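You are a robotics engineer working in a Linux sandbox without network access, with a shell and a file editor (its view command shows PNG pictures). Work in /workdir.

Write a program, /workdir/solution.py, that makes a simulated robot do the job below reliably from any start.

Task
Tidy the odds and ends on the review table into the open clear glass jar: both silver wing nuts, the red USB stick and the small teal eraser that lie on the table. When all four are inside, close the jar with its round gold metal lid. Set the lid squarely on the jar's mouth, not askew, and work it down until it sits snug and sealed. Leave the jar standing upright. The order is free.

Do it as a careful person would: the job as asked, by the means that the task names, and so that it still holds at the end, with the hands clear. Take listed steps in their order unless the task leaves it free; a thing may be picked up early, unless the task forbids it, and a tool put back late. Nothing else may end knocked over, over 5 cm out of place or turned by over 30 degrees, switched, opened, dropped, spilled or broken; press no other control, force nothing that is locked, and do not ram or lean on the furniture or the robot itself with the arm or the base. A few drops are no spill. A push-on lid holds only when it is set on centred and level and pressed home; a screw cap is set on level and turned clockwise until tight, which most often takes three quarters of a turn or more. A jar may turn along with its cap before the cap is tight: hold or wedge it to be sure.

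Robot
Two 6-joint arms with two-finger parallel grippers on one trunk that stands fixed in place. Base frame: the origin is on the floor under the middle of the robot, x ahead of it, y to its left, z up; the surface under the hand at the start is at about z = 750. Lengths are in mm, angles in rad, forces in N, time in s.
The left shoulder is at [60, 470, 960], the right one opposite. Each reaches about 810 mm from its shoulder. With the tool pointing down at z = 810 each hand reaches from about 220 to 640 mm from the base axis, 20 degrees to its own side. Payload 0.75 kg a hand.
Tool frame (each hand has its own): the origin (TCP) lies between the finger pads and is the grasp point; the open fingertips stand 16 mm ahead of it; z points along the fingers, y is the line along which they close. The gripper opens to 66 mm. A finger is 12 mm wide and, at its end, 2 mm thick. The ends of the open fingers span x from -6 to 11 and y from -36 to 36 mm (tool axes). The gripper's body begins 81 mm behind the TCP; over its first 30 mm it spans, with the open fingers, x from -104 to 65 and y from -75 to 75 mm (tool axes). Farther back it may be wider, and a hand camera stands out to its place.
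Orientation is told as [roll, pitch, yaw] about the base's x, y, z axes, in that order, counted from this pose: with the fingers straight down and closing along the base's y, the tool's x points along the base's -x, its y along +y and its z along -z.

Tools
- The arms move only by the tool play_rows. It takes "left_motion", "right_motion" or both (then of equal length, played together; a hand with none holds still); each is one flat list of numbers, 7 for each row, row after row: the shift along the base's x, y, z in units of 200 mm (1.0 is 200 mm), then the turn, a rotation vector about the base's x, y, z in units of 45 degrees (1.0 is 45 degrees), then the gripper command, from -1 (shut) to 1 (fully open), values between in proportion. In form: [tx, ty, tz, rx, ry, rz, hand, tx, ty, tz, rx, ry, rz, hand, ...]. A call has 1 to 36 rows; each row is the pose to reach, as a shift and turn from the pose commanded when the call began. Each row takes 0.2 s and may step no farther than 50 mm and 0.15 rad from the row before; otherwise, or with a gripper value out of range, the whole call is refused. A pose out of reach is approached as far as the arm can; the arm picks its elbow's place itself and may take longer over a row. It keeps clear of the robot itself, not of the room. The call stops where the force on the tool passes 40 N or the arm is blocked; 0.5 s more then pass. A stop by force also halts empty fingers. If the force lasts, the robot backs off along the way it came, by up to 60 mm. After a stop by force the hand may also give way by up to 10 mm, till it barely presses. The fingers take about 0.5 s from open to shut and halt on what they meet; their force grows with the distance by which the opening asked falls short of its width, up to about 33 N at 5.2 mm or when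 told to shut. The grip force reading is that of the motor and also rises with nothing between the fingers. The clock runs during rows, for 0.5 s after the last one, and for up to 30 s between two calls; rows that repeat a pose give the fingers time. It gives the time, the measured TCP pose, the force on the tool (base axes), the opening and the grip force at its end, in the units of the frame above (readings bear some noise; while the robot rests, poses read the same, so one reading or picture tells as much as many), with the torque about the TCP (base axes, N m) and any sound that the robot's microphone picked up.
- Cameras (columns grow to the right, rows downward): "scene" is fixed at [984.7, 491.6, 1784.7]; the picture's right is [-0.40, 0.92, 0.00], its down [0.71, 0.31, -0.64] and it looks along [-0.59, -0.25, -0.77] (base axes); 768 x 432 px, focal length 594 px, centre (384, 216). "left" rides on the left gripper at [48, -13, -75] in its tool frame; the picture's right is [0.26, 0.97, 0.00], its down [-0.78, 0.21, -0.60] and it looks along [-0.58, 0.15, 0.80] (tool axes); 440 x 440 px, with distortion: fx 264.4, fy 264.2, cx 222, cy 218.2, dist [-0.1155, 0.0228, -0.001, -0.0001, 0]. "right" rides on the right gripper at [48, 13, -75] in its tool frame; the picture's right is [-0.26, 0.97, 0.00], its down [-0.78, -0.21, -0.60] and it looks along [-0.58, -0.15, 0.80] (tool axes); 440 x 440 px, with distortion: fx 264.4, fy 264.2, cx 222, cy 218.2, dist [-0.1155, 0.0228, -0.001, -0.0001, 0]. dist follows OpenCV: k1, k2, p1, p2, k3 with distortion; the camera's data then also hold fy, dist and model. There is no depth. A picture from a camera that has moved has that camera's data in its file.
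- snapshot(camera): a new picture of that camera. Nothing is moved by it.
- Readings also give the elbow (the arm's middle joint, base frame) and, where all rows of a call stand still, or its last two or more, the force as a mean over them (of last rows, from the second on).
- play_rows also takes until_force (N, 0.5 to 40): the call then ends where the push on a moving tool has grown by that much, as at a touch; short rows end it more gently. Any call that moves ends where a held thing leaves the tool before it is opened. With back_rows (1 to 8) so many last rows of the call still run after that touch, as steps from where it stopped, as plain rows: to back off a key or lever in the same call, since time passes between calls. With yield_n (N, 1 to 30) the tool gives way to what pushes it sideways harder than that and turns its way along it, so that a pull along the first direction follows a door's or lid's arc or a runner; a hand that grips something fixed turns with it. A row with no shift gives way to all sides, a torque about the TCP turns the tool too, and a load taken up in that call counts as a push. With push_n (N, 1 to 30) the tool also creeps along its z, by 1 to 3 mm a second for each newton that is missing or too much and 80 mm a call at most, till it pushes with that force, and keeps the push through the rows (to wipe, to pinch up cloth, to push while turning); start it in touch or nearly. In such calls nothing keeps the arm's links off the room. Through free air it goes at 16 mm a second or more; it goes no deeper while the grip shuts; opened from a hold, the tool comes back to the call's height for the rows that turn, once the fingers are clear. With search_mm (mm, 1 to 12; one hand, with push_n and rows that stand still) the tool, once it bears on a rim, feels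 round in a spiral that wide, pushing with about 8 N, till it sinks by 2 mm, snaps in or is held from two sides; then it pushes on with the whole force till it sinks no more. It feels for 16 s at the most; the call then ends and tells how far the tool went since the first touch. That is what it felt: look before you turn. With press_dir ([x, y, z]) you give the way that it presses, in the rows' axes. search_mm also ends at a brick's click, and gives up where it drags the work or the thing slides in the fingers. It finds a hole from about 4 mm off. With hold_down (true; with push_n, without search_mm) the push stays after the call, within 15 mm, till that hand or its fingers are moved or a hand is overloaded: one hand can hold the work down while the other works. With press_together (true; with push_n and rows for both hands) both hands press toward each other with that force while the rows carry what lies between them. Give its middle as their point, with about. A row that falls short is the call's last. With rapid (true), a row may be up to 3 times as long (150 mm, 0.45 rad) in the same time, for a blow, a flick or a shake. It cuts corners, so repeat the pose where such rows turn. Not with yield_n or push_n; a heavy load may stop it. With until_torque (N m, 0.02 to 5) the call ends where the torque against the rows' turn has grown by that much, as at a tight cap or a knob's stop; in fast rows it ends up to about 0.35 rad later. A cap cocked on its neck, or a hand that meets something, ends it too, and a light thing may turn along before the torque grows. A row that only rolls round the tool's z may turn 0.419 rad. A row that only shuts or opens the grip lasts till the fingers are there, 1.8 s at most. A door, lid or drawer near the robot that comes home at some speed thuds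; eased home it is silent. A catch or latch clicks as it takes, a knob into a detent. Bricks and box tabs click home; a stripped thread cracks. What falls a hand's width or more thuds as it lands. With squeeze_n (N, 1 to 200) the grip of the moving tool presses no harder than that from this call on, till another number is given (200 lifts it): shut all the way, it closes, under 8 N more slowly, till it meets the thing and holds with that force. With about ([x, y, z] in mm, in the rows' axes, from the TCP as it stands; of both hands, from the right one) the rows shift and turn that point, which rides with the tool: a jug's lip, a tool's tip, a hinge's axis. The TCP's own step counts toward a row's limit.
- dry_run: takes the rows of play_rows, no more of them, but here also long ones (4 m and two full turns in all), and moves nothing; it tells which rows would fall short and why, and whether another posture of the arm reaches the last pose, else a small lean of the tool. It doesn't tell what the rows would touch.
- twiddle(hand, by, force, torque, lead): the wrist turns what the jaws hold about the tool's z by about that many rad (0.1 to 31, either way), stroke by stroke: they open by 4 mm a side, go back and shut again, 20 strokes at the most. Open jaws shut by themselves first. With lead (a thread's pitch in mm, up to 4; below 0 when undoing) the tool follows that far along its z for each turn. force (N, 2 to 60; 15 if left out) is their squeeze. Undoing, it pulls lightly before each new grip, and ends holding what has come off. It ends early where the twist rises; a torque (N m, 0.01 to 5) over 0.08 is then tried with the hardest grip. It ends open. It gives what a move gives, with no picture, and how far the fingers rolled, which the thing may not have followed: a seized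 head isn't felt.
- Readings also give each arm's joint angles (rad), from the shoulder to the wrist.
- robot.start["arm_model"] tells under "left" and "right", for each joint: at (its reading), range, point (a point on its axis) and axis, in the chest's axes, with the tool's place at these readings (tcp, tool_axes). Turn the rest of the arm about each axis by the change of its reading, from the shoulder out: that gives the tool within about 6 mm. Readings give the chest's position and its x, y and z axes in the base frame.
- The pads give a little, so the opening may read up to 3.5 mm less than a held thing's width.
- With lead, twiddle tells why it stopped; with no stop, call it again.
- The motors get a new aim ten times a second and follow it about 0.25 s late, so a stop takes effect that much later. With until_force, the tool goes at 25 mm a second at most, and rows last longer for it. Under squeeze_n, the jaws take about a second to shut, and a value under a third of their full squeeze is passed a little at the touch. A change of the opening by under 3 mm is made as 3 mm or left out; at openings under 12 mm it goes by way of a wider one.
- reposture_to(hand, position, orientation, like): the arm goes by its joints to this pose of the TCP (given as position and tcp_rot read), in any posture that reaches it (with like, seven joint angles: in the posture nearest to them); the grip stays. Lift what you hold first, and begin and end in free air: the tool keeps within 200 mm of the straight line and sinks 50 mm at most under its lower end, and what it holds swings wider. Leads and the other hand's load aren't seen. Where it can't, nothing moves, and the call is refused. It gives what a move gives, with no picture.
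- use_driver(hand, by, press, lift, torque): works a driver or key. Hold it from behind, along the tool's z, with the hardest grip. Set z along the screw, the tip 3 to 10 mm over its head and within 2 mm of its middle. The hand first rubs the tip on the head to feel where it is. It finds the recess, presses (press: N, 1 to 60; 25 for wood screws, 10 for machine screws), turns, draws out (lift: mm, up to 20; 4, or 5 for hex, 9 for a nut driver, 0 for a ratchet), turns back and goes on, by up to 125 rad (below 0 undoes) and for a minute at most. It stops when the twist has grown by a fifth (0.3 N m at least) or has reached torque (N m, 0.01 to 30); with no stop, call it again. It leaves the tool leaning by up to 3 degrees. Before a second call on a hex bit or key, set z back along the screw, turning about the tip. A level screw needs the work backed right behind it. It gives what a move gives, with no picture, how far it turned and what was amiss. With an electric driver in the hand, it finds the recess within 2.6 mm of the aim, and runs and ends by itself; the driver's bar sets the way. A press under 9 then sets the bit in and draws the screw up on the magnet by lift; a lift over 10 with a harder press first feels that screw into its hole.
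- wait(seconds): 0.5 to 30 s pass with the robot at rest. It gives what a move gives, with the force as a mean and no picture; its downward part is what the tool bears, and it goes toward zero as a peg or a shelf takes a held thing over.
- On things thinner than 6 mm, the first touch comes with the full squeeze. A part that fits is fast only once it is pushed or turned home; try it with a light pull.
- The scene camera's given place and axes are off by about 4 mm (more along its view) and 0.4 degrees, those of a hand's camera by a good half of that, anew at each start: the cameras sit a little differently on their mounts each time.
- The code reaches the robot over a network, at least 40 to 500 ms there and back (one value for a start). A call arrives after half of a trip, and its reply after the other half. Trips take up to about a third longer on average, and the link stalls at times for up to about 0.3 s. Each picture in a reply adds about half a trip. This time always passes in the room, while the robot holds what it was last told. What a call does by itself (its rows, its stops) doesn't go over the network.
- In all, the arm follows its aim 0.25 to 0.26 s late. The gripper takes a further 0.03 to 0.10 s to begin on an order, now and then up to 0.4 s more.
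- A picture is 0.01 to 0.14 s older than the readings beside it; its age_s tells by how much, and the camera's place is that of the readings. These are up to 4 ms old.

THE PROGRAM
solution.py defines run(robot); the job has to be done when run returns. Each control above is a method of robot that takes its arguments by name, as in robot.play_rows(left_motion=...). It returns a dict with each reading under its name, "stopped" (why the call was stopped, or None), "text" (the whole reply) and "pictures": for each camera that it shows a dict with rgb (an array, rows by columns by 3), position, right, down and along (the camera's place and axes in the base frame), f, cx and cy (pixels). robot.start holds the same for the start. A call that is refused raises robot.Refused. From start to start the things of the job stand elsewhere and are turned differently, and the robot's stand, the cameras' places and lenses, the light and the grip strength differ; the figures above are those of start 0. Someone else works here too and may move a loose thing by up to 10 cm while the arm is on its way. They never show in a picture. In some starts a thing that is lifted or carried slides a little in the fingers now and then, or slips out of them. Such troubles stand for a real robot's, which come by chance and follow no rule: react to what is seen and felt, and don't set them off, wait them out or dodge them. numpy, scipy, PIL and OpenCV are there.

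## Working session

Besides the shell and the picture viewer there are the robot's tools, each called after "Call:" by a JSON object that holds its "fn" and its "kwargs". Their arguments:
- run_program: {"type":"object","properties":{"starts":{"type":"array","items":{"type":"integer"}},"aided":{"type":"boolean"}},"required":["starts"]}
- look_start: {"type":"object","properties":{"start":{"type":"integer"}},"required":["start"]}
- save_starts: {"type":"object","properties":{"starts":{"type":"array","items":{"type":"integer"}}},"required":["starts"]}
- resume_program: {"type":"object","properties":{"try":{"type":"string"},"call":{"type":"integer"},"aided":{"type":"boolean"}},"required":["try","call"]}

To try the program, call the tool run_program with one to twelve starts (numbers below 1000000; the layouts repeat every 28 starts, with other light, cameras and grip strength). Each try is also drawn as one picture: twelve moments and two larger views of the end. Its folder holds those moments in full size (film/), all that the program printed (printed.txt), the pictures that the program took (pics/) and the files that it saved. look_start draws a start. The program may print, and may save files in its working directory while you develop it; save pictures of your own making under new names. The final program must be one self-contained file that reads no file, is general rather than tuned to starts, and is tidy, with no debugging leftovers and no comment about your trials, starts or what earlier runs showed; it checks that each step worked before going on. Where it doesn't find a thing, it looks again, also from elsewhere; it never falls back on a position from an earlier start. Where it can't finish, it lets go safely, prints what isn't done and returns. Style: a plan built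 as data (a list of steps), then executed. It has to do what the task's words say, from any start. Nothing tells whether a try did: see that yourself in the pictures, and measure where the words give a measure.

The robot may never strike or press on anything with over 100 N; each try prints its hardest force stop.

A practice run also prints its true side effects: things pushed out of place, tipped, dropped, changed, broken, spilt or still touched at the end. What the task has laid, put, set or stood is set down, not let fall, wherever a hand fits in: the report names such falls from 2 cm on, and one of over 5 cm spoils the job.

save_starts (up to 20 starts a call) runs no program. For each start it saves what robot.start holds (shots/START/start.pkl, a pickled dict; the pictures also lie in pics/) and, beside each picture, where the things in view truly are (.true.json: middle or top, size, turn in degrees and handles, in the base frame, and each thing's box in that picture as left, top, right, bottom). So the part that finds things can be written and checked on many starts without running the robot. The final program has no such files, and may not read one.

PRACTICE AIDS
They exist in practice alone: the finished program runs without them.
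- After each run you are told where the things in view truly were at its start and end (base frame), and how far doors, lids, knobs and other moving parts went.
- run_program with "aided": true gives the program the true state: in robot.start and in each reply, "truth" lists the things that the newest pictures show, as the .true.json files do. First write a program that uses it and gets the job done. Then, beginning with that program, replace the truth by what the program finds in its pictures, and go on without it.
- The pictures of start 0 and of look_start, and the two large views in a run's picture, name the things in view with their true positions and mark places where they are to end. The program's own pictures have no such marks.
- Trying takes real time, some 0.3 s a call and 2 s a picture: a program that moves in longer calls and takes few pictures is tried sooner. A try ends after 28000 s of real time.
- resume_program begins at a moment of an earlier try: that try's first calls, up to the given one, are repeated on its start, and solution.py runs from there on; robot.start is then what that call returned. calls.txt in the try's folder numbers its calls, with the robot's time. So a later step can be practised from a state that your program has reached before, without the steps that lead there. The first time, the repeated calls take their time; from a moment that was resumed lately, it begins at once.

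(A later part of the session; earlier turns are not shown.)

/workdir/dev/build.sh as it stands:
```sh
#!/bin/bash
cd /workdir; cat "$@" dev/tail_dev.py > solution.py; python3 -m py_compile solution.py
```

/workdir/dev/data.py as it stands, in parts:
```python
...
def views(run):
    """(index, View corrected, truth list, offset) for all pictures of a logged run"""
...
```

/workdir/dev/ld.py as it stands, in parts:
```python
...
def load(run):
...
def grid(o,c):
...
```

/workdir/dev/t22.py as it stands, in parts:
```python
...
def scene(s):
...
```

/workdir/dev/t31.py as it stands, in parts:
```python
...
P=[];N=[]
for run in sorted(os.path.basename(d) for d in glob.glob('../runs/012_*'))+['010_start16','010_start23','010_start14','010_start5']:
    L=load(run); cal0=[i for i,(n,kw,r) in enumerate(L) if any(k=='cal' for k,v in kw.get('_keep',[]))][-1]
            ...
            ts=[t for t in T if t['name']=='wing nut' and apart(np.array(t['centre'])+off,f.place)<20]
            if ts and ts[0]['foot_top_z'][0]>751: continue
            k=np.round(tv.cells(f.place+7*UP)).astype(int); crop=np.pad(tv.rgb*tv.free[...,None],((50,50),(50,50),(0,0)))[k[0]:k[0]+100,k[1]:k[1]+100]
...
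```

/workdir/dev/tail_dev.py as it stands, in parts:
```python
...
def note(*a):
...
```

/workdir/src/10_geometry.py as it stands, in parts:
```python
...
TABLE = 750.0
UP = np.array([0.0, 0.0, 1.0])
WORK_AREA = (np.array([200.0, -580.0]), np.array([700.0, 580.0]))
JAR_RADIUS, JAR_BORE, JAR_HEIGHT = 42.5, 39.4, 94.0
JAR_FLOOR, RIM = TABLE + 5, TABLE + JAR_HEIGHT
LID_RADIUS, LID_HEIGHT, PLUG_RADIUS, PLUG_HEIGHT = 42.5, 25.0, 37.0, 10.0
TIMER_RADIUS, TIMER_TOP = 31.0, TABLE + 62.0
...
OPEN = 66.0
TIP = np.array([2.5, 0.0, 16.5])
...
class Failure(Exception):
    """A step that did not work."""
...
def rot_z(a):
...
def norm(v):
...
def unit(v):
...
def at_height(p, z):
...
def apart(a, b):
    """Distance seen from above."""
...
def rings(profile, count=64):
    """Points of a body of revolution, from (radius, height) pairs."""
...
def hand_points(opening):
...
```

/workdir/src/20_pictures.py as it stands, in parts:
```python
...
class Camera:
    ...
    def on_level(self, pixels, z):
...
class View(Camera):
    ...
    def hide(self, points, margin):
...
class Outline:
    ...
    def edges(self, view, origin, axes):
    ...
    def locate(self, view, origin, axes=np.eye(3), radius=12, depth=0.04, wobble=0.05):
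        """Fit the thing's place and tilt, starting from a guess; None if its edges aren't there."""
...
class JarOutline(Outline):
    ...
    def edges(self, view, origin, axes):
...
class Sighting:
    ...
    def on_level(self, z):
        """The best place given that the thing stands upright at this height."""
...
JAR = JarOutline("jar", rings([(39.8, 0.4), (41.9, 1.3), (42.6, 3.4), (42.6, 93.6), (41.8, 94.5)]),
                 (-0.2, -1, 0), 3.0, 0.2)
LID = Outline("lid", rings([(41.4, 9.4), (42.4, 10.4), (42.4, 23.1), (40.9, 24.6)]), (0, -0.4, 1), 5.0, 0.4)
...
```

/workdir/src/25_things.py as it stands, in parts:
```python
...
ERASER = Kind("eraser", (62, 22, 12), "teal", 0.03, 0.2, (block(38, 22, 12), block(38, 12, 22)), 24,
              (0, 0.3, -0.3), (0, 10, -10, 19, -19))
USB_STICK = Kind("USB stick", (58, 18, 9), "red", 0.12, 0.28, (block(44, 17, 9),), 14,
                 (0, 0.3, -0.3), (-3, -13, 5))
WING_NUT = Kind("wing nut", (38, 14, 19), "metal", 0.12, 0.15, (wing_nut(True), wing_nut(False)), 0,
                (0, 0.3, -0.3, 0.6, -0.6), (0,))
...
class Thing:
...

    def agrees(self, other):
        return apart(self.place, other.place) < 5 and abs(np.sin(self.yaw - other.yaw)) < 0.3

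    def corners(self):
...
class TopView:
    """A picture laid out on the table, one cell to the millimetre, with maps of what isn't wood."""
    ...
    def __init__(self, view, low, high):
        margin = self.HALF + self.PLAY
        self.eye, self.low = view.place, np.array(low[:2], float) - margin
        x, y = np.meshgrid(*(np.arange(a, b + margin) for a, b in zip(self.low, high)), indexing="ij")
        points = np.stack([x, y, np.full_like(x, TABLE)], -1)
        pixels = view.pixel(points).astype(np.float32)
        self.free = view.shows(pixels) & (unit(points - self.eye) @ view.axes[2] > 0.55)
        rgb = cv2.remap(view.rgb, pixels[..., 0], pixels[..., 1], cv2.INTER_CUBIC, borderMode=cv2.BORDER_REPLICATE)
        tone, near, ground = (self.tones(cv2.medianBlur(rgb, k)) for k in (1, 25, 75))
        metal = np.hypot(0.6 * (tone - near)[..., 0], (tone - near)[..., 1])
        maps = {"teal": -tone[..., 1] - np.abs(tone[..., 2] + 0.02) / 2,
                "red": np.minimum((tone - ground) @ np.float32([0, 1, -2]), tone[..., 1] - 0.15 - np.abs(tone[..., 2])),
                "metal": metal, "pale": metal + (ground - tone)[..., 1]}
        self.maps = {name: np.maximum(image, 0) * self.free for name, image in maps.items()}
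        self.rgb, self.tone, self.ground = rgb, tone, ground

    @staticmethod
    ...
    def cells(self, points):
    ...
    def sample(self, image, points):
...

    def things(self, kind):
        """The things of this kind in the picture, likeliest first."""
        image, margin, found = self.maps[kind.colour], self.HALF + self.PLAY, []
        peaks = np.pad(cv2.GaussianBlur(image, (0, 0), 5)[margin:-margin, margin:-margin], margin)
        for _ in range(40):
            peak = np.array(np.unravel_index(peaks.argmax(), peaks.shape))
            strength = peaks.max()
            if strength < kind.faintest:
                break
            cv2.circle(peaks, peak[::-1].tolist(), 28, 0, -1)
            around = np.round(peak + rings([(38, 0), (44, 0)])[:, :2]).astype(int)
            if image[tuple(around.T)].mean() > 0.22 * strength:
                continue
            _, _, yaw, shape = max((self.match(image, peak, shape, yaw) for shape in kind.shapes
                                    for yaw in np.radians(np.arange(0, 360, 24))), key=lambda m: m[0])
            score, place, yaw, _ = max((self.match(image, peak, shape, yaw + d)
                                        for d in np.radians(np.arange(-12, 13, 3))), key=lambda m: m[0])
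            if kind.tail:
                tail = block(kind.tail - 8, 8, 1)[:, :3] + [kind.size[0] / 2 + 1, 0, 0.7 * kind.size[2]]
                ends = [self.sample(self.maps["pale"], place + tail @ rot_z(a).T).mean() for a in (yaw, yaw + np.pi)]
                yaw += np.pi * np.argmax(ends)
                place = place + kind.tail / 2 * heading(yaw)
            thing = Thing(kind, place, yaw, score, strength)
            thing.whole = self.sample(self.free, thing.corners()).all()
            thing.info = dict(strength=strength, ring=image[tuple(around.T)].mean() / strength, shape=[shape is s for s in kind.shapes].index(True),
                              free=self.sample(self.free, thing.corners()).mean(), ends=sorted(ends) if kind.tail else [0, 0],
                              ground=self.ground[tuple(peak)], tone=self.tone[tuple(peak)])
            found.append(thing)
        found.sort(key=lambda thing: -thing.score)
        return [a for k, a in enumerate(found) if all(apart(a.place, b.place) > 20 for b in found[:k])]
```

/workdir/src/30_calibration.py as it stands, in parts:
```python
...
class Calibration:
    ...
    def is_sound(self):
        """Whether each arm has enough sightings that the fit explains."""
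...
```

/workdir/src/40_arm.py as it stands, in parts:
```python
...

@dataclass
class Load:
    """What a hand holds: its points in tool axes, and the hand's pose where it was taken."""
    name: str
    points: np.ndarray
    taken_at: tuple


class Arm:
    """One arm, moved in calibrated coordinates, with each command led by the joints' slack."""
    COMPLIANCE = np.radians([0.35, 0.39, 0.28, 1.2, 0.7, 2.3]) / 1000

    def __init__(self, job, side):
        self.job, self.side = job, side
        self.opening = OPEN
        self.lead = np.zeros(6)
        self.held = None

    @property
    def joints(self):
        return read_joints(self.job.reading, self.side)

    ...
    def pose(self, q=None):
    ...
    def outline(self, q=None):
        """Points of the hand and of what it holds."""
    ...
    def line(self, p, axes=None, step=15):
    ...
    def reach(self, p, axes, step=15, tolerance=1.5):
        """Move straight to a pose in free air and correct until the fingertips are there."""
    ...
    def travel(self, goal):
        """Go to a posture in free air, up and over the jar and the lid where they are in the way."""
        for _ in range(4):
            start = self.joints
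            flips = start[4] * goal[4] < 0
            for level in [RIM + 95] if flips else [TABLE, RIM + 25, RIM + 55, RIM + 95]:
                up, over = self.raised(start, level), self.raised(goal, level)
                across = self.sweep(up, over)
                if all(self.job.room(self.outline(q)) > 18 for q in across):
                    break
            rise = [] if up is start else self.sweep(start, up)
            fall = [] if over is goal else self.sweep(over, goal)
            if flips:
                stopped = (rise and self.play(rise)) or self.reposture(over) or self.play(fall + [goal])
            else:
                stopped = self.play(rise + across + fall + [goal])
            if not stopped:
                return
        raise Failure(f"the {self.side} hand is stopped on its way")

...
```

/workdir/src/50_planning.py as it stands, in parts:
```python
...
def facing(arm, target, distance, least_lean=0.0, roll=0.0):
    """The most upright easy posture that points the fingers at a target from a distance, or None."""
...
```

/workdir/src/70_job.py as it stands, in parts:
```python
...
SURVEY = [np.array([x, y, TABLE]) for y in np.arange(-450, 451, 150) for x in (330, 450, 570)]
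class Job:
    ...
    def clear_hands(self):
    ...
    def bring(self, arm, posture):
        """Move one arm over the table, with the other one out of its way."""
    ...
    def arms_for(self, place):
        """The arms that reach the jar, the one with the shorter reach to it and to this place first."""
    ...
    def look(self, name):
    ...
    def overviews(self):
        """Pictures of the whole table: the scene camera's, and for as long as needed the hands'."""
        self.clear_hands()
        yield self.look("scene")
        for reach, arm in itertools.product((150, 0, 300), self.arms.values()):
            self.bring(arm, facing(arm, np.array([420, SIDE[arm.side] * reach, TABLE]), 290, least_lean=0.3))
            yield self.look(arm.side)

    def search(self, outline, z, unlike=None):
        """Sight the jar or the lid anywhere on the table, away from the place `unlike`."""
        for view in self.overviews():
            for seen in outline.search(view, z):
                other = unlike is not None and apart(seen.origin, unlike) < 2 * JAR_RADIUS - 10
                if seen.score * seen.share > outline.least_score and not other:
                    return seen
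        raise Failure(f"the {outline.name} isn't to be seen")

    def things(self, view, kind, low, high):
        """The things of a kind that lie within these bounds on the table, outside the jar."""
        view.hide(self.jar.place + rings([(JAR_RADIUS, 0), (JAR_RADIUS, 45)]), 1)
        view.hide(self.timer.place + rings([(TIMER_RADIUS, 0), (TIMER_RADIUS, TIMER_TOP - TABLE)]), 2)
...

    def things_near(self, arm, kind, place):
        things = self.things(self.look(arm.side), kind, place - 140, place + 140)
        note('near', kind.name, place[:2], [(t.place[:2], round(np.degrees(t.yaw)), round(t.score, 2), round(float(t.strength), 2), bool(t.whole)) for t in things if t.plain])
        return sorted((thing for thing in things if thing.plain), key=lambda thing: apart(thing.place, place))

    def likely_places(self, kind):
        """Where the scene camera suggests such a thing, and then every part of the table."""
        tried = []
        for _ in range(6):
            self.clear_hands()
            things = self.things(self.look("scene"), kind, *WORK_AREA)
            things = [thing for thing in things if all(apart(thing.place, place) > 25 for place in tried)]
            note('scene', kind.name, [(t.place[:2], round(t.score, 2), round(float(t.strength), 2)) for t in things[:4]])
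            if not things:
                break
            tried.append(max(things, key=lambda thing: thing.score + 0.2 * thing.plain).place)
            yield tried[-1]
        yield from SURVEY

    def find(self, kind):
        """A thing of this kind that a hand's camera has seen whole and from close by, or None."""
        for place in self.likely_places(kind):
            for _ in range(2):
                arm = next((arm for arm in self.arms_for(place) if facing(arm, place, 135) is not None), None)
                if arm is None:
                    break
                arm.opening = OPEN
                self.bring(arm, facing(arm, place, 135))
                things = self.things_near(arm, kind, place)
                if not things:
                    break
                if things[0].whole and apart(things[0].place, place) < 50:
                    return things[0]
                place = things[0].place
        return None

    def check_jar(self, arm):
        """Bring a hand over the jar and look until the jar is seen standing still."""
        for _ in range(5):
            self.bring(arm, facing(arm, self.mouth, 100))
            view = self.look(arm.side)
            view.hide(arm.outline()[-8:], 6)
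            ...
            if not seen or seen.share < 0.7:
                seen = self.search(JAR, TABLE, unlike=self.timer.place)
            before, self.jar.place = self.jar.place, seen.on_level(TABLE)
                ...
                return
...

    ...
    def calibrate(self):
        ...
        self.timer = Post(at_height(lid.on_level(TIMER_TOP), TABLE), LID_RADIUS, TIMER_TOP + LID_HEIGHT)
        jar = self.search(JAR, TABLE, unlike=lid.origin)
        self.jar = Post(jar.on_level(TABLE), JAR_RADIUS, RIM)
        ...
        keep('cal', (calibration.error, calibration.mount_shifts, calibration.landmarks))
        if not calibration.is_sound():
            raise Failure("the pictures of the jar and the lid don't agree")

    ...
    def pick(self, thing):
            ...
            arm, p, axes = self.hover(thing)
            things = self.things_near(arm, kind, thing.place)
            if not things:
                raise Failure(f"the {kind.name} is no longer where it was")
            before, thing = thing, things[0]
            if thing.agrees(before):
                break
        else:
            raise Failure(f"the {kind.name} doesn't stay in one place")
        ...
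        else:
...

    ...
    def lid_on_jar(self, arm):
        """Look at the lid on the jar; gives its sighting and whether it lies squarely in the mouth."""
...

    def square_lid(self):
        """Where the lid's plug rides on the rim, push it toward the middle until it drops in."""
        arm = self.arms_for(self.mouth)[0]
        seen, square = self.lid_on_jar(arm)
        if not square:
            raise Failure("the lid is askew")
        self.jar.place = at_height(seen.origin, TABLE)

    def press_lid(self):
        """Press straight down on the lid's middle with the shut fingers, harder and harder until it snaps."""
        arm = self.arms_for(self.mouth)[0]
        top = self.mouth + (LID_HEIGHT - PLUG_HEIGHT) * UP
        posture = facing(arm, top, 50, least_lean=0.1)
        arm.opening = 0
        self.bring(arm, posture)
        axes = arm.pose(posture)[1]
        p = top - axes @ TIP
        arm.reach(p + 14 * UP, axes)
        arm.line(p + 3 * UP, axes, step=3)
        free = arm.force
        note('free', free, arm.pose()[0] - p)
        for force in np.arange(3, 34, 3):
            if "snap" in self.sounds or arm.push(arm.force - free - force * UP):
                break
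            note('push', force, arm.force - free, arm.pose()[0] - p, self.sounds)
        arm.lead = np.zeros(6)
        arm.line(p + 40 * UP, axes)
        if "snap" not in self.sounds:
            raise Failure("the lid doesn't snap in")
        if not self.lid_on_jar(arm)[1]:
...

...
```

View /workdir/pics/a.png

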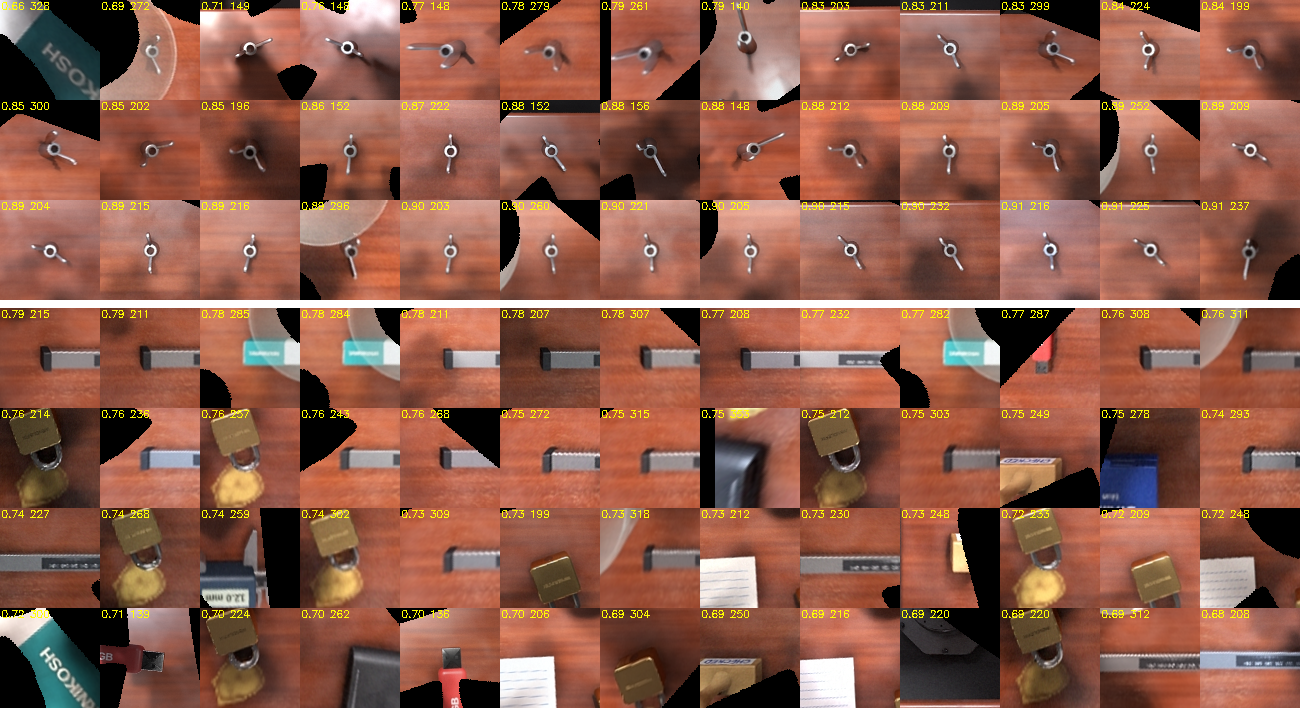

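```bash
cd /workdir; python3 - <<'E'
s=open('src/25_things.py').read()
s=s.replace('''        self.rgb, self.tone, self.ground = rgb, tone, ground
''','''        slopes = np.concatenate([cv2.Sobel(tone, -1, *order) / 8 for order in ((1, 0), (0, 1))], -1)
        self.edges = norm(slopes * np.tile([0.6, 1, 1], 2))
        self.rgb, self.tone, self.ground = rgb, tone, ground
''')
s=s.replace('''    def things(self, kind):''','''    def crowding(self, points):
        """How sharp the edges just outside a shape are, compared with its own."""
        inside = np.zeros(self.free.shape, np.uint8)
        cv2.fillConvexPoly(inside, cv2.convexHull(self.cells(points)[:, ::-1].astype(np.int32)), 1)
        distance = cv2.distanceTransform(1 - inside, cv2.DIST_L2, 3)
        around, own = self.edges[(distance > 6) & (distance < 12) & self.free], self.edges[distance < 2]
        return np.percentile(around, 97) / np.percentile(own, 90) if len(around) else 1.0

    def things(self, kind):''')
s=s.replace("score, place, yaw, _ = max(","score, place, yaw, _ = max(")
s=s.replace('''            thing.info = dict(''','''            thing.info = dict(crowd=self.crowding(place + shape[:, :3] @ rot_z(yaw).T if not kind.tail else thing.corners()), ''')
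open('src/25_things.py','w').write(s)
E
cd dev; cat >> t31.py <<'E'
for X in (P,N):
    print(sorted((round(float(x[8]['crowd']),2),round(x[4],2)) for x in X)[::-1 if X is P else 1][:16])
def sheet(X):
    o=[]
    for x in X:
        im=x[7][...,::-1].copy(); cv2.putText(im,f'{x[4]:.2f} {x[8]["crowd"]:.2f}',(1,9),0,.33,(0,255,255)); o.append(im)
    return grid(o,13)
cv2.imwrite('/workdir/pics/a.png',np.vstack([sheet(sorted(P,key=lambda x:-x[8]['crowd'])[:13]),np.full((8,1300,3),255,np.uint8),sheet(sorted(N,key=lambda x:x[8]['crowd'])[:13])]))
E
python3 t31.py
```

```text
51 148
[(0.96, 0.66), (0.55, 0.89), (0.53, 0.77), (0.52, 0.79), (0.51, 0.95), (0.44, 0.69), (0.35, 0.79), (0.33, 0.71), (0.27, 0.76), (0.26, 0.83), (0.22, 0.78), (0.21, 0.85), (0.19, 0.93), (0.17, 0.88), (0.17, 0.84), (0.16, 0.9)]
[(0.2, 0.77), (0.21, 0.73), (0.37, 0.71), (0.4, 0.73), (0.42, 0.78), (0.43, 0.67), (0.43, 0.72), (0.44, 0.78), (0.45, 0.7), (0.45, 0.77), (0.46, 0.72), (0.46, 0.76), (0.54, 0.76), (0.56, 0.67), (0.56, 0.75), (0.6, 0.68)]
```

View /workdir/pics/a.png

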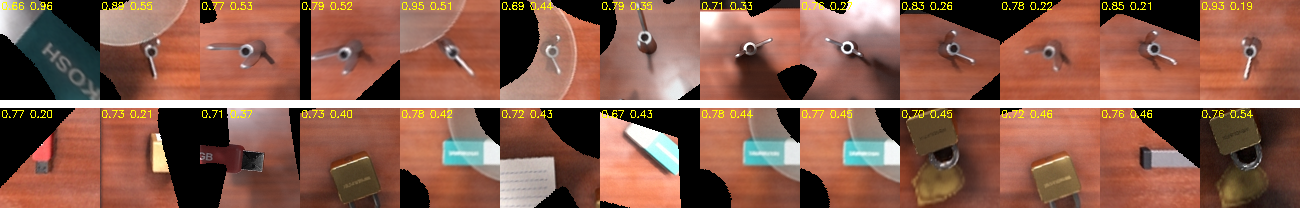

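```bash
cd /workdir; python3 - <<'E'
s=open('src/25_things.py').read()
s=s.replace('''    def things(self, kind):''','''    def bore(self, place):
        """How well the picture shows a light ring around a dark hole on top of a nut at this place."""
        x, y = self.cells(place + 10 * UP).astype(int)
        radius = np.hypot(*np.mgrid[-6:7, -6:7])
        pattern = cv2.GaussianBlur(np.float32((radius > 3.3) & (radius < 6.3)) + np.float32(radius > 6.3) / 2, (0, 0), 1)
        return cv2.matchTemplate(self.light[x - 10:x + 12, y - 10:y + 12], pattern, cv2.TM_CCOEFF_NORMED).max()

    def things(self, kind):''')
s=s.replace("        self.rgb, self.tone, self.ground = rgb, tone, ground\n","        self.light = tone[..., 0].copy()\n        self.rgb, self.tone, self.ground = rgb, tone, ground\n")
s=s.replace("thing.info = dict(","thing.info = dict(bore=self.bore(place), ")
s=s.replace("score, place, yaw, _ = max(","score, place, yaw, _ = max(")
open('src/25_things.py','w').write(s)
E
cd dev; cat >> t31.py <<'E'
f=lambda x:(round(float(x[8]['bore']),2),round(x[4],2),round(float(x[8]['crowd']),2),x[8]['shape'],int(x[6]))
print(sorted(map(f,P))[:14]); print(sorted(map(f,N))[::-1][:14]); print('upright N',sorted([f(x) for x in N if x[8]['shape']==0],key=lambda t:-t[1])[:12]); print('lying P',[f(x) for x in P if x[8]['shape']])
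E
python3 t31.py | tail -4
```

```text
[(0.33, 0.66, 0.96, 0, 327), (0.49, 0.79, 0.35, 0, 140), (0.64, 0.71, 0.33, 0, 149), (0.71, 0.95, 0.51, 0, 326), (0.74, 0.83, 0.13, 0, 202), (0.81, 0.79, 0.52, 0, 261), (0.82, 0.69, 0.44, 0, 272), (0.82, 0.9, 0.11, 0, 220), (0.82, 0.92, 0.15, 0, 291), (0.83, 0.89, 0.1, 0, 252), (0.84, 0.89, 0.13, 0, 215), (0.84, 0.89, 0.13, 0, 216), (0.85, 0.78, 0.22, 0, 278), (0.85, 0.88, 0.1, 0, 155)]
[(0.48, 0.63, 0.7, 0, 305), (0.47, 0.67, 0.78, 0, 273), (0.47, 0.63, 0.89, 1, 160), (0.46, 0.6, 0.98, 1, 259), (0.45, 0.67, 0.43, 0, 245), (0.45, 0.66, 0.65, 1, 217), (0.45, 0.64, 0.97, 0, 287), (0.43, 0.64, 1.14, 1, 218), (0.43, 0.62, 0.85, 1, 233), (0.42, 0.77, 0.2, 1, 286), (0.42, 0.62, 0.8, 1, 316), (0.41, 0.64, 0.9, 0, 288), (0.41, 0.6, 1.04, 1, 205), (0.4, 0.74, 0.65, 1, 268)]
upright N [(0.27, 0.78, 0.85, 0, 210), (0.35, 0.77, 0.99, 0, 231), (0.38, 0.76, 0.91, 0, 243), (0.35, 0.76, 0.73, 0, 236), (0.27, 0.75, 0.77, 0, 278), (0.26, 0.75, 0.82, 0, 248), (0.31, 0.75, 0.67, 0, 315), (0.35, 0.74, 1.02, 0, 227), (0.38, 0.73, 0.4, 0, 199), (0.13, 0.73, 0.88, 0, 212), (0.38, 0.73, 0.96, 0, 230), (0.4, 0.72, 0.46, 0, 209)]
lying P []
```

```bash
cd /workdir/dev; cat > t32.py <<'E'
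from t22 import *
R={k.name:[] for k in (ERASER,USB_STICK,WING_NUT)}
for s in range(40):
    v=scene(s); T=things(s)
    lid=max(LID.search(v,TIMER_TOP),key=lambda f:f.score).on_level(TIMER_TOP); off=at_height(lid-T['lid'][0]['centre'],0); jar=at_height(T['glass storage jar'][0]['centre'],TABLE)+off
    v.hide(jar+rings([(42.5,0),(42.5,45)]),1); v.hide(at_height(lid,TABLE)+rings([(31,0),(31,62)]),2); v.hide(lid+rings([(42.5,0),(42.5,25)]),2)
    tv=TopView(v,*WORK_AREA)
    for k in (ERASER,USB_STICK,WING_NUT):
        R[k.name].append((s,len(T[k.name.lower()]),[(any(apart(f.place-off,t['centre'])<30 for t in T[k.name.lower()]),f.score,float(f.strength),float(f.info['crowd']),f.place[:2],f.info['ground'],float(f.info['bore'])) for f in tv.things(k)]))
pickle.dump(R,open('/tmp/R.pkl','wb'))
E
python3 t32.py; cat > t33.py <<'E'
from ld import *
R=pickle.load(open('/tmp/R.pkl','rb'))
for k,X in R.items():
  print(k,'true crowd',np.percentile([f[3] for s,n,F in X for f in F if f[0]],[50,90,100]),'missing',[s for s,n,F in X if sum(f[0] for f in F)<n])
  for name,key in (('score',lambda f:f[1]),('-.2c',lambda f:f[1]-.2*f[3]),('-.4c',lambda f:f[1]-.4*f[3]),('-.3c+str',lambda f:f[1]-.3*f[3]+min(f[2],.25)),('-.3c+str+b',lambda f:f[1]-.3*f[3]+min(f[2],.25)+.3*f[6])):
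    worst=[]
    for s,n,F in X:
        o=sorted(F,key=lambda f:-key(f)); idx=[i for i,f in enumerate(o) if f[0]]
        if idx and idx[-1]-len(idx)+1: worst.append((s,idx[-1]-len(idx)+1))
    print('  ',name,worst)
E
python3 t33.py
```

```text
eraser true crowd [0.21 0.32 0.83] missing []
   score [(10, 1), (13, 1), (30, 1), (34, 1)]
   -.2c []
   -.4c []
   -.3c+str []
   -.3c+str+b []
USB stick true crowd [0.14 0.41 0.72] missing []
   score [(0, 1), (3, 3), (12, 1), (25, 2), (27, 1)]
   -.2c []
   -.4c []
   -.3c+str []
   -.3c+str+b []
wing nut true crowd [0.1  0.18 1.64] missing []
   score [(0, 1), (2, 2), (12, 1), (20, 2), (22, 1), (23, 3), (25, 1), (26, 1), (33, 2), (34, 4), (35, 1), (37, 1), (38, 3)]
   -.2c [(9, 1), (33, 8)]
   -.4c [(9, 1), (33, 15)]
   -.3c+str [(9, 1), (33, 11)]
   -.3c+str+b [(33, 7)]
```

```bash
cd /workdir; python3 - <<'E'
s=open('src/25_things.py').read()
old=s[s.index("@dataclass\nclass Thing:"):s.index("    def agrees(")]
s=s.replace(old,'''@dataclass
class Thing:
    """A small thing on the table, and how well a picture shows it. Its yaw points to its uncoloured end."""
    kind: Kind
    place: np.ndarray
    yaw: float
    score: float
    strength: float
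    crowding: float = 0.0
    whole: bool = False
    distinct: bool = False

    @property
    def promise(self):
        return self.score + min(self.strength, 0.25) - 0.3 * min(self.crowding, 0.7)

    @property
    def plain(self):
        return self.score > 0.6 and self.strength > self.kind.plain

''')
old=s[s.index("            thing = Thing(kind, place, yaw, score, strength)"):s.index("            found.append(thing)")]
s=s.replace(old,'''            thing = Thing(kind, place, yaw, score, strength)
            thing.whole = self.sample(self.free, thing.corners()).all()
            thing.crowding = self.crowding(thing.corners() if kind.tail else place + shape[:, :3] @ rot_z(yaw).T)
            thing.distinct = kind.colour != "metal" or self.bore(place) > 0.56 or thing.crowding < 0.3
''')
s=s.replace("score, place, yaw, _ = max(","score, place, yaw, _ = max(")
s=s.replace("found.sort(key=lambda thing: -thing.score)","found.sort(key=lambda thing: -thing.promise)")
s=s.replace('''        around, own = self.edges[(distance > 6) & (distance < 12) & self.free], self.edges[distance < 2]
        return np.percentile(around, 97) / np.percentile(own, 90) if len(around) else 1.0
''','''        around = (distance > 6) & (distance < 12)
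        if self.free[around].mean() < 0.7:
            return 0.5
        return np.percentile(self.edges[around & self.free], 97) / np.percentile(self.edges[distance < 2], 90)
''')
s=s.replace("        self.rgb, self.tone, self.ground = rgb, tone, ground\n","        self.rgb = rgb  # DEV\n")
open('src/25_things.py','w').write(s)

s=open('src/40_arm.py').read()
s=s.replace('''            flips = start[4] * goal[4] < 0
            for level in [RIM + 95] if flips else [TABLE, RIM + 25, RIM + 55, RIM + 95]:
''','''            flips, far = start[4] * goal[4] < 0, apart(self.pose(start)[0], self.pose(goal)[0]) > 60
            for level in [TABLE, RIM + 25, RIM + 55, RIM + 95][3 if flips else 1 if far else 0:]:
''')
open('src/40_arm.py','w').write(s)

s=open('src/70_job.py').read()
old=s[s.index("    def search(self, outline, z, unlike=None):"):s.index("    def things(self, view")]
s=s.replace(old,'''    def search(self, outline, z, views=None):
        """Sight the jar or the lid anywhere on the table."""
        for view in views or self.overviews():
            for seen in outline.search(view, z):
                at_timer = outline is JAR and apart(seen.origin, self.timer.place) < JAR_RADIUS + TIMER_RADIUS
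                if seen.score * seen.share > outline.least_score and not at_timer:
                    return seen
        if not views:
            raise Failure(f"the {outline.name} isn't to be seen")
        return None

    def follow_jar(self, view):
        """Keep track of the jar in a picture of the scene camera; tells whether it has been moved."""
        if JAR.locate(view, self.jar.place, radius=6, depth=0, wobble=0.01):
            return False
        seen = self.search(JAR, TABLE, [view])
        moved = seen is not None and apart(seen.on_level(TABLE), self.jar.place) > 15
        if moved:
            self.jar.place = seen.on_level(TABLE)
            note('jar moved', self.jar.place, seen.score, seen.share)
        return moved

''')
s=s.replace("seen = self.search(JAR, TABLE, unlike=self.timer.place)","seen = self.search(JAR, TABLE)")
s=s.replace("jar = self.search(JAR, TABLE, unlike=lid.origin)","jar = self.search(JAR, TABLE)")
s=s.replace('''        if not calibration.is_sound():
''','''        self.clear_hands()
        if self.follow_jar(self.look("scene")) or not calibration.is_sound():
''')
old=s[s.index("    def things_near("):s.index("    def check_jar(")]
s=s.replace(old,'''    def things_near(self, arm, kind, place):
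        """What a hand's camera plainly shows of this kind around a place, nearest first."""
        things = self.things(self.look(arm.side), kind, place - 140, place + 140)
        note('near', kind.name, place[:2], [(t.place[:2], round(np.degrees(t.yaw)), round(t.score, 2), round(float(t.strength), 2), round(float(t.crowding), 2), int(t.whole), int(t.distinct)) for t in things if t.plain])
        return sorted((thing for thing in things if thing.plain), key=lambda thing: apart(thing.place, place))

    def likely_places(self, kind):
        """Where the scene camera suggests such a thing, and then every part of the table."""
        tried = []
        for _ in range(5):
            self.clear_hands()
            view = self.look("scene")
            self.follow_jar(view)
            things = [thing for thing in self.things(view, kind, *WORK_AREA)
                      if all(apart(thing.place, place) > 25 for place in tried)]
            note('scene', kind.name, [(t.place[:2], round(t.score, 2), round(float(t.promise), 2)) for t in things[:3]])
            if not things:
                break
            tried.append(things[0].place)
            yield tried[-1]
        yield from SURVEY

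    def find(self, kind):
        """A thing of this kind that a hand's camera has seen whole and from close by, or None."""
        for place in self.likely_places(kind):
            for _ in range(3):
                arm = next((arm for arm in self.arms_for(place) if facing(arm, place, 135) is not None), None)
                if arm is None:
                    break
                arm.opening = OPEN
                self.bring(arm, facing(arm, place, 135))
                thing = next((thing for thing in self.things_near(arm, kind, place) if thing.distinct), None)
                if thing is None:
                    break
                if apart(thing.place, place) < (50 if thing.whole else 10):
                    return thing
                place = thing.place
        return None

''')
s=s.replace('''            things = self.things_near(arm, kind, thing.place)
            if not things:
                raise Failure(f"the {kind.name} is no longer where it was")
            before, thing = thing, things[0]
            if thing.agrees(before):
                break
''','''            jar_moved = self.follow_jar(self.look("scene"))
            things = [other for other in self.things_near(arm, kind, thing.place)
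                      if other.distinct or apart(other.place, thing.place) < 15]
            if not things:
                raise Failure(f"the {kind.name} is no longer where it was")
            before, thing = thing, things[0]
            if thing.agrees(before) and not jar_moved:
                break
''')
old=s[s.index("    def square_lid(self):"):s.index("    def press_lid(self):")]
s=s.replace(old,'''    def square_lid(self):
        """Where the lid's plug rides on the rim, push it toward the middle until it drops in."""
        arm = self.arms_for(self.mouth)[0]
        for overshoot in (0, 1, 2, 3):
            seen, square = self.lid_on_jar(arm)
            if square:
                return
            high_side = unit(at_height(-seen.axes[:, 2], 0))
            self.nudge(arm, high_side, apart(seen.origin, self.mouth) + 12, overshoot)
        raise Failure("the lid stays askew")

    def nudge(self, arm, side, run_up, overshoot):
        """Sweep the shut fingertips in from one side, as far as a seated lid's edge."""
        edge = self.mouth + LID_RADIUS * side + 8 * UP
        posture = facing(arm, edge + run_up * side, 60)
        arm.opening = 0
        self.bring(arm, posture)
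        axes = arm.pose(posture)[1]
        p = edge - axes @ TIP
        fingers = p + hand_points(0) @ axes.T
        nearest = ((fingers[fingers[:, 2] < RIM + 17] - edge) @ side).min()
        p -= (nearest + overshoot) * side
        arm.reach(p + run_up * side + 30 * UP, axes)
        arm.reach(p + run_up * side, axes)
        arm.line(p, axes, step=2)
        note('nudge', side, run_up, arm.pose()[0] - p, self.sounds)
        arm.line(p + 10 * side + 35 * UP, axes, step=8)

''')
open('src/70_job.py','w').write(s)
E
cd dev; cat > t34.py <<'E'
from data import *
R={k.name:([],[]) for k in (ERASER,USB_STICK,WING_NUT)}
for run in sorted(os.path.basename(d) for d in glob.glob('../runs/012_*'))+['010_start16','010_start23','010_start14','010_start5']:
    L=load(run); cal0=[i for i,(n,kw,r) in enumerate(L) if any(k=='cal' for k,v in kw.get('_keep',[]))][-1]
    timer=[t for t in L[0][2]['truth'] if t['name']=='lid'][0]['centre']
    for i,v,T,off in views(run):
        if v.name=='scene' or i<cal0: continue
        jar=[t for t in T if t['name']=='glass storage jar']
        if jar: v.hide(at_height(jar[0]['centre'],TABLE)+off+rings([(44,0),(44,45)]),2)
        v.hide(at_height(timer,TABLE)+rings([(33,0),(33,62)]),3); v.hide(at_height(timer,TIMER_TOP)+rings([(44,0),(44,25)]),3)
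        c=v.on_level(np.array([222,130.]),TABLE)
        if norm(c-v.place)>330: continue
        tv=TopView(v,c-140,c+140)
        for k in (ERASER,USB_STICK,WING_NUT):
          if any(t['name']==k.name.lower() and 800<t['foot_top_z'][1] for t in T): continue
          for f in tv.things(k):
            if not f.plain: continue
            ts=[t for t in T if t['name']==k.name.lower() and apart(np.array(t['centre'])+off,f.place)<30]
            if not ts and not f.distinct: continue
            kk=np.round(tv.cells(f.place+7*UP)).astype(int); crop=np.pad(tv.rgb*tv.free[...,None],((90,90),(90,90),(0,0)))[kk[0]+40:kk[0]+140,kk[1]+40:kk[1]+140][...,::-1].copy()
            cv2.putText(crop,f'{k.name[0]} {f.score:.2f} {f.crowding:.2f} {int(f.whole)}',(1,9),0,.33,(0,255,255))
            err=ts and ((f.place-ts[0]['centre']-off)[:2]@rot_z(f.yaw)[:2,:2])
            R[k.name][0 if ts else 1].append((run,i,f,crop,err))
o=[]
for k,(P,N) in R.items():
    print(k,len(P),len(N),'not distinct',[(x[0],x[1]) for x in P if not x[2].distinct])
    o+=[x[3] for x in N][:26]+[x[3]*0+255 for x in P[:1]]+[x[3] for x in P if k!='wing nut' and x[2].whole and abs(x[4][0])>8][:6]+[x[3]*0+128 for x in P[:1]]
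cv2.imwrite('/workdir/pics/a.png',grid(o,13))
E
python3 t34.py
```

```text
eraser 25 8 not distinct []
USB stick 20 1 not distinct []
wing nut 59 2 not distinct [('010_start16', 79), ('010_start14', 57), ('010_start5', 43)]
```

View /workdir/pics/a.png

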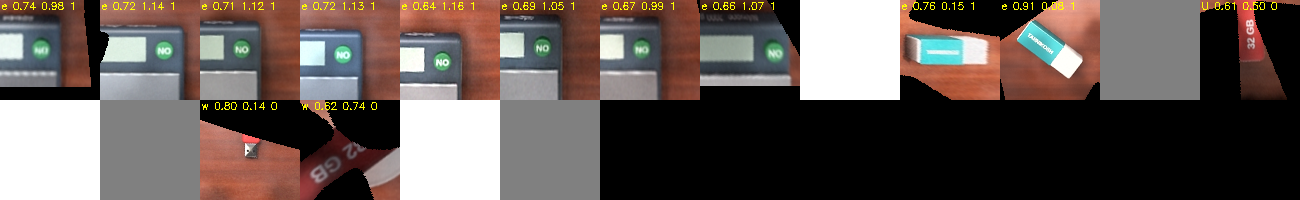

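```bash
cd /workdir; python3 - <<'E'
s=open('src/25_things.py').read()
s=s.replace('''            thing.distinct = kind.colour != "metal" or self.bore(place) > 0.56 or thing.crowding < 0.3
''','''            if kind.tail:
                thing.distinct = thing.crowding < 0.8
            else:
                thing.distinct = thing.crowding < 0.3 or self.bore(place) > 0.56
''')
open('src/25_things.py','w').write(s)
E
cat > dev/sum.py <<'E'
from ld import *
import re
for d in sorted(glob.glob(f'/workdir/runs/{sys.argv[1]}*')):
    if not os.path.exists(d+'/notes.txt'): print(d,'no notes'); continue
    print('#',os.path.basename(d))
    for l in open(d+'/notes.txt'):
        if re.search(sys.argv[2],l): print('  ',re.sub(r' +',' ',l.replace('array','').rstrip())[:int(sys.argv[3]) if len(sys.argv)>3 else 150])
E
dev/build.sh src/[1-8]*.py
```

```text
(no output)
```

Call:
{"fn": "run_program", "kwargs": {"starts": [45,46,47,48], "aided": true}}

```text
start 45: the program ran to its end; ended at 350 s after 175 calls; force stops 0; side effects: none; picture: runs/013_start45/film.png
truly, at the start (base frame, mm): wing nut middle [470.0, 80.0, 760.0], turned -52.0 degrees; glass storage jar middle [353.0, 83.0, 797.0], turned 68.0 degrees; wing nut middle [440.0, 323.0, 760.0], turned -160.0 degrees; usb stick middle [357.0, 393.0, 754.0], turned 25.0 degrees; eraser middle [543.0, -336.0, 756.0], turned 121.0 degrees; lid middle [470.0, -120.0, 825.0], turned -90.0 degrees; dial middle [470.0, -120.0, 798.0], turned to 0.0 degrees (shut 0.0, open 355.0); kitchen timer middle [470.0, -120.0, 767.0], turned -90.0 degrees; calliper slider middle [633.0, 156.0, 757.0], slid to 12.0 (shut 0.0, open 145.0); tare button middle [644.0, 254.0, 768.0], slid to -0.0 (shut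 0.0, open 2.0); padlock middle [640.0, -100.0, 757.0], turned -70.0 degrees; digital calliper middle [624.0, 99.0, 754.0], turned -90.0 degrees; scale power button middle [644.0, 346.0, 768.0], slid to -0.0 (shut 0.0, open 2.0); index card middle [625.0, -230.0, 751.0], turned -87.0 degrees; digital scale middle [700.0, 300.0, 760.0], turned -90.0 degrees
truly, at the end (base frame, mm): wing nut middle [372.0, 82.0, 761.0], turned -9.0 degrees; glass storage jar middle [353.0, 83.0, 797.0], turned 68.0 degrees; wing nut middle [373.0, 101.0, 760.0], turned 153.0 degrees; usb stick middle [349.0, 75.0, 764.0], turned -72.0 degrees; eraser middle [336.0, 78.0, 766.0], turned -72.0 degrees; lid middle [353.0, 83.0, 847.0], turned -70.0 degrees; rubber stamp middle [630.0, -380.0, 785.0], turned -90.0 degrees; dial middle [470.0, -120.0, 798.0], turned to 0.0 degrees (shut 0.0, open 355.0)
truly, parts that move: dial turns from 0 (shut) to 355 (open) degrees: 0 at the start, 0 to 0 on the way, 0 at the end; calliper slider slides from 0 (shut) to 145 (open) mm: 12 at the start, 12 to 12 on the way, 12 at the end; tare button slides from 0 (shut) to 2 (open) mm: -0 at the start, -0 to -0 on the way, -0 at the end; scale power button slides from 0 (shut) to 2 (open) mm: -0 at the start, -0 to -0 on the way, -0 at the end; ink pad lid turns from 0 (shut) to 150 (open) degrees: -0 at the start, -0 to -0 on the way, -0 at the end; torch button slides from 0 (shut) to 2 (open) mm: -0 at the start, -0 to -0 on the way, -0 at the end; small carton lid turns from 0 (shut) to 150 (open) degrees: -0 at the start, -0 to -0 on the way, -0 at the end
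Trying to put the other wing nut into the jar: the wing nut is no longer where it was.
Trying to put the other wing nut into the jar: the fingers have missed the wing nut.
The jar is filled and sealed.

start 46: the program ran to its end; ended at 323 s after 177 calls; force stops 0; side effects: none; picture: runs/013_start46/film.png
truly, at the start (base frame, mm): wing nut middle [509.0, 170.0, 760.0], turned 80.0 degrees; glass storage jar middle [455.0, -47.0, 797.0], turned 129.0 degrees; wing nut middle [426.0, 39.0, 760.0], turned 153.0 degrees; usb stick middle [386.0, 200.0, 754.0], turned 150.0 degrees; eraser middle [546.0, -429.0, 756.0], turned 53.0 degrees; lid middle [520.0, -170.0, 825.0], turned -90.0 degrees; dial middle [520.0, -170.0, 798.0], turned to 0.0 degrees (shut 0.0, open 355.0); kitchen timer middle [520.0, -170.0, 767.0], turned -90.0 degrees; index card middle [675.0, -280.0, 751.0], turned -87.0 degrees; padlock middle [690.0, -150.0, 757.0], turned -70.0 degrees; calliper slider middle [683.0, 106.0, 757.0], slid to 12.0 (shut 0.0, open 145.0); digital calliper middle [674.0, 49.0, 754.0], turned -90.0 degrees
truly, at the end (base frame, mm): wing nut middle [463.0, -65.0, 765.0], turned 86.0 degrees; glass storage jar middle [456.0, -46.0, 797.0], turned 129.0 degrees; wing nut middle [427.0, -51.0, 765.0], turned -95.0 degrees; usb stick middle [473.0, -40.0, 771.0], turned 105.0 degrees; eraser middle [455.0, -39.0, 761.0], turned 42.0 degrees; dial middle [524.0, -168.0, 798.0], turned to 0.0 degrees (shut 0.0, open 355.0)
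truly, parts that move: dial turns from 0 (shut) to 355 (open) degrees: 0 at the start, 0 to 0 on the way, 0 at the end; calliper slider slides from 0 (shut) to 145 (open) mm: 12 at the start, 12 to 12 on the way, 12 at the end; ink pad lid turns from 0 (shut) to 150 (open) degrees: -0 at the start, -0 to -0 on the way, -0 at the end; torch button slides from 0 (shut) to 2 (open) mm: -0 at the start, -0 to -0 on the way, -0 at the end; tare button slides from 0 (shut) to 2 (open) mm: -0 at the start, -0 to -0 on the way, -0 at the end; scale power button slides from 0 (shut) to 2 (open) mm: -0 at the start, -0 to -0 on the way, -0 at the end
Trying to set the lid on the jar: the fingers have missed the lid.
The jar is filled and sealed.

start 47: the program ran to its end; ended at 361 s after 193 calls; force stops 0; side effects: none; picture: runs/013_start47/film.png
truly, at the start (base frame, mm): wing nut middle [548.0, 217.0, 760.0], turned 122.0 degrees; glass storage jar middle [387.0, 87.0, 797.0], turned 96.0 degrees; wing nut middle [385.0, 220.0, 760.0], turned -80.0 degrees; usb stick middle [470.0, 192.0, 754.0], turned -1.0 degrees; eraser middle [471.0, -351.0, 756.0], turned 53.0 degrees; lid middle [520.0, -120.0, 825.0], turned -90.0 degrees; dial middle [520.0, -120.0, 798.0], turned to 0.0 degrees (shut 0.0, open 355.0); kitchen timer middle [520.0, -120.0, 767.0], turned -90.0 degrees; padlock middle [690.0, -100.0, 757.0], turned -70.0 degrees
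truly, at the end (base frame, mm): wing nut middle [405.0, 72.0, 770.0], turned -125.0 degrees; glass storage jar middle [386.0, 89.0, 797.0], turned 94.0 degrees; wing nut middle [373.0, 67.0, 764.0], turned 137.0 degrees; usb stick middle [402.0, 101.0, 764.0], turned -44.0 degrees; eraser middle [385.0, 85.0, 761.0], turned 132.0 degrees; lid middle [386.0, 89.0, 847.0], turned -68.0 degrees
truly, parts that move: dial turns from 0 (shut) to 355 (open) degrees: 0 at the start, 0 to 0 on the way, 0 at the end; calliper slider slides from 0 (shut) to 145 (open) mm: 12 at the start, 12 to 12 on the way, 12 at the end; ink pad lid turns from 0 (shut) to 150 (open) degrees: -0 at the start, -0 to -0 on the way, -0 at the end; torch button slides from 0 (shut) to 2 (open) mm: -0 at the start, -0 to -0 on the way, -0 at the end; tare button slides from 0 (shut) to 2 (open) mm: -0 at the start, -0 to -0 on the way, -0 at the end; scale power button slides from 0 (shut) to 2 (open) mm: -0 at the start, -0 to -0 on the way, -0 at the end
Trying to put the eraser into the jar: the fingers have missed the eraser.
Trying to put the USB stick into the jar: the USB stick is no longer where it was.
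Trying to put the USB stick into the jar: the USB stick is no longer where it was.
The jar is filled and sealed.

start 48: the program ran to its end; ended at 309 s after 159 calls; force stops 1, the hardest at 40 N; side effects: none; picture: runs/013_start48/film.png
truly, at the start (base frame, mm): wing nut middle [508.0, 86.0, 760.0], turned 7.0 degrees; glass storage jar middle [478.0, -23.0, 797.0], turned 91.0 degrees; wing nut middle [496.0, 183.0, 760.0], turned -13.0 degrees; usb stick middle [542.0, 329.0, 754.0], turned 105.0 degrees; eraser middle [412.0, -343.0, 756.0], turned -42.0 degrees; lid middle [470.0, -170.0, 825.0], turned -90.0 degrees; dial middle [470.0, -170.0, 798.0], turned to 0.0 degrees (shut 0.0, open 355.0); kitchen timer middle [470.0, -170.0, 767.0], turned -90.0 degrees; tare button middle [644.0, 204.0, 768.0], slid to -0.0 (shut 0.0, open 2.0); calliper slider middle [633.0, 106.0, 757.0], slid to 12.0 (shut 0.0, open 145.0); scale power button middle [644.0, 296.0, 768.0], slid to -0.0 (shut 0.0, open 2.0); digital calliper middle [624.0, 49.0, 754.0], turned -90.0 degrees; padlock middle [640.0, -150.0, 757.0], turned -70.0 degrees; digital scale middle [700.0, 250.0, 760.0], turned -90.0 degrees; index card middle [625.0, -280.0, 751.0], turned -87.0 degrees
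truly, at the end (base frame, mm): wing nut middle [504.0, -15.0, 766.0], turned -42.0 degrees; glass storage jar middle [478.0, -23.0, 797.0], turned 92.0 degrees; wing nut middle [494.0, -23.0, 764.0], turned 13.0 degrees; usb stick middle [474.0, -41.0, 770.0], turned 172.0 degrees; eraser middle [476.0, -17.0, 761.0], turned 46.0 degrees; dial middle [470.0, -170.0, 798.0], turned to 0.0 degrees (shut 0.0, open 355.0); rubber stamp middle [630.0, -430.0, 785.0], turned -90.0 degrees; kitchen timer middle [470.0, -170.0, 767.0], turned -90.0 degrees
truly, parts that move: dial turns from 0 (shut) to 355 (open) degrees: 0 at the start, 0 to 0 on the way, 0 at the end; tare button slides from 0 (shut) to 2 (open) mm: -0 at the start, -0 to -0 on the way, -0 at the end; calliper slider slides from 0 (shut) to 145 (open) mm: 12 at the start, 12 to 12 on the way, 12 at the end; scale power button slides from 0 (shut) to 2 (open) mm: -0 at the start, -0 to -0 on the way, -0 at the end; torch button slides from 0 (shut) to 2 (open) mm: -0 at the start, -0 to -0 on the way, -0 at the end; ink pad lid turns from 0 (shut) to 150 (open) degrees: -0 at the start, -0 to -0 on the way, -0 at the end; small carton lid turns from 0 (shut) to 150 (open) degrees: -0 at the start, -0 to -0 on the way, -0 at the end; turntable button slides from 0 (shut) to 2 (open) mm: -0 at the start, -0 to -0 on the way, -0 at the end
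The jar is filled and sealed.
```

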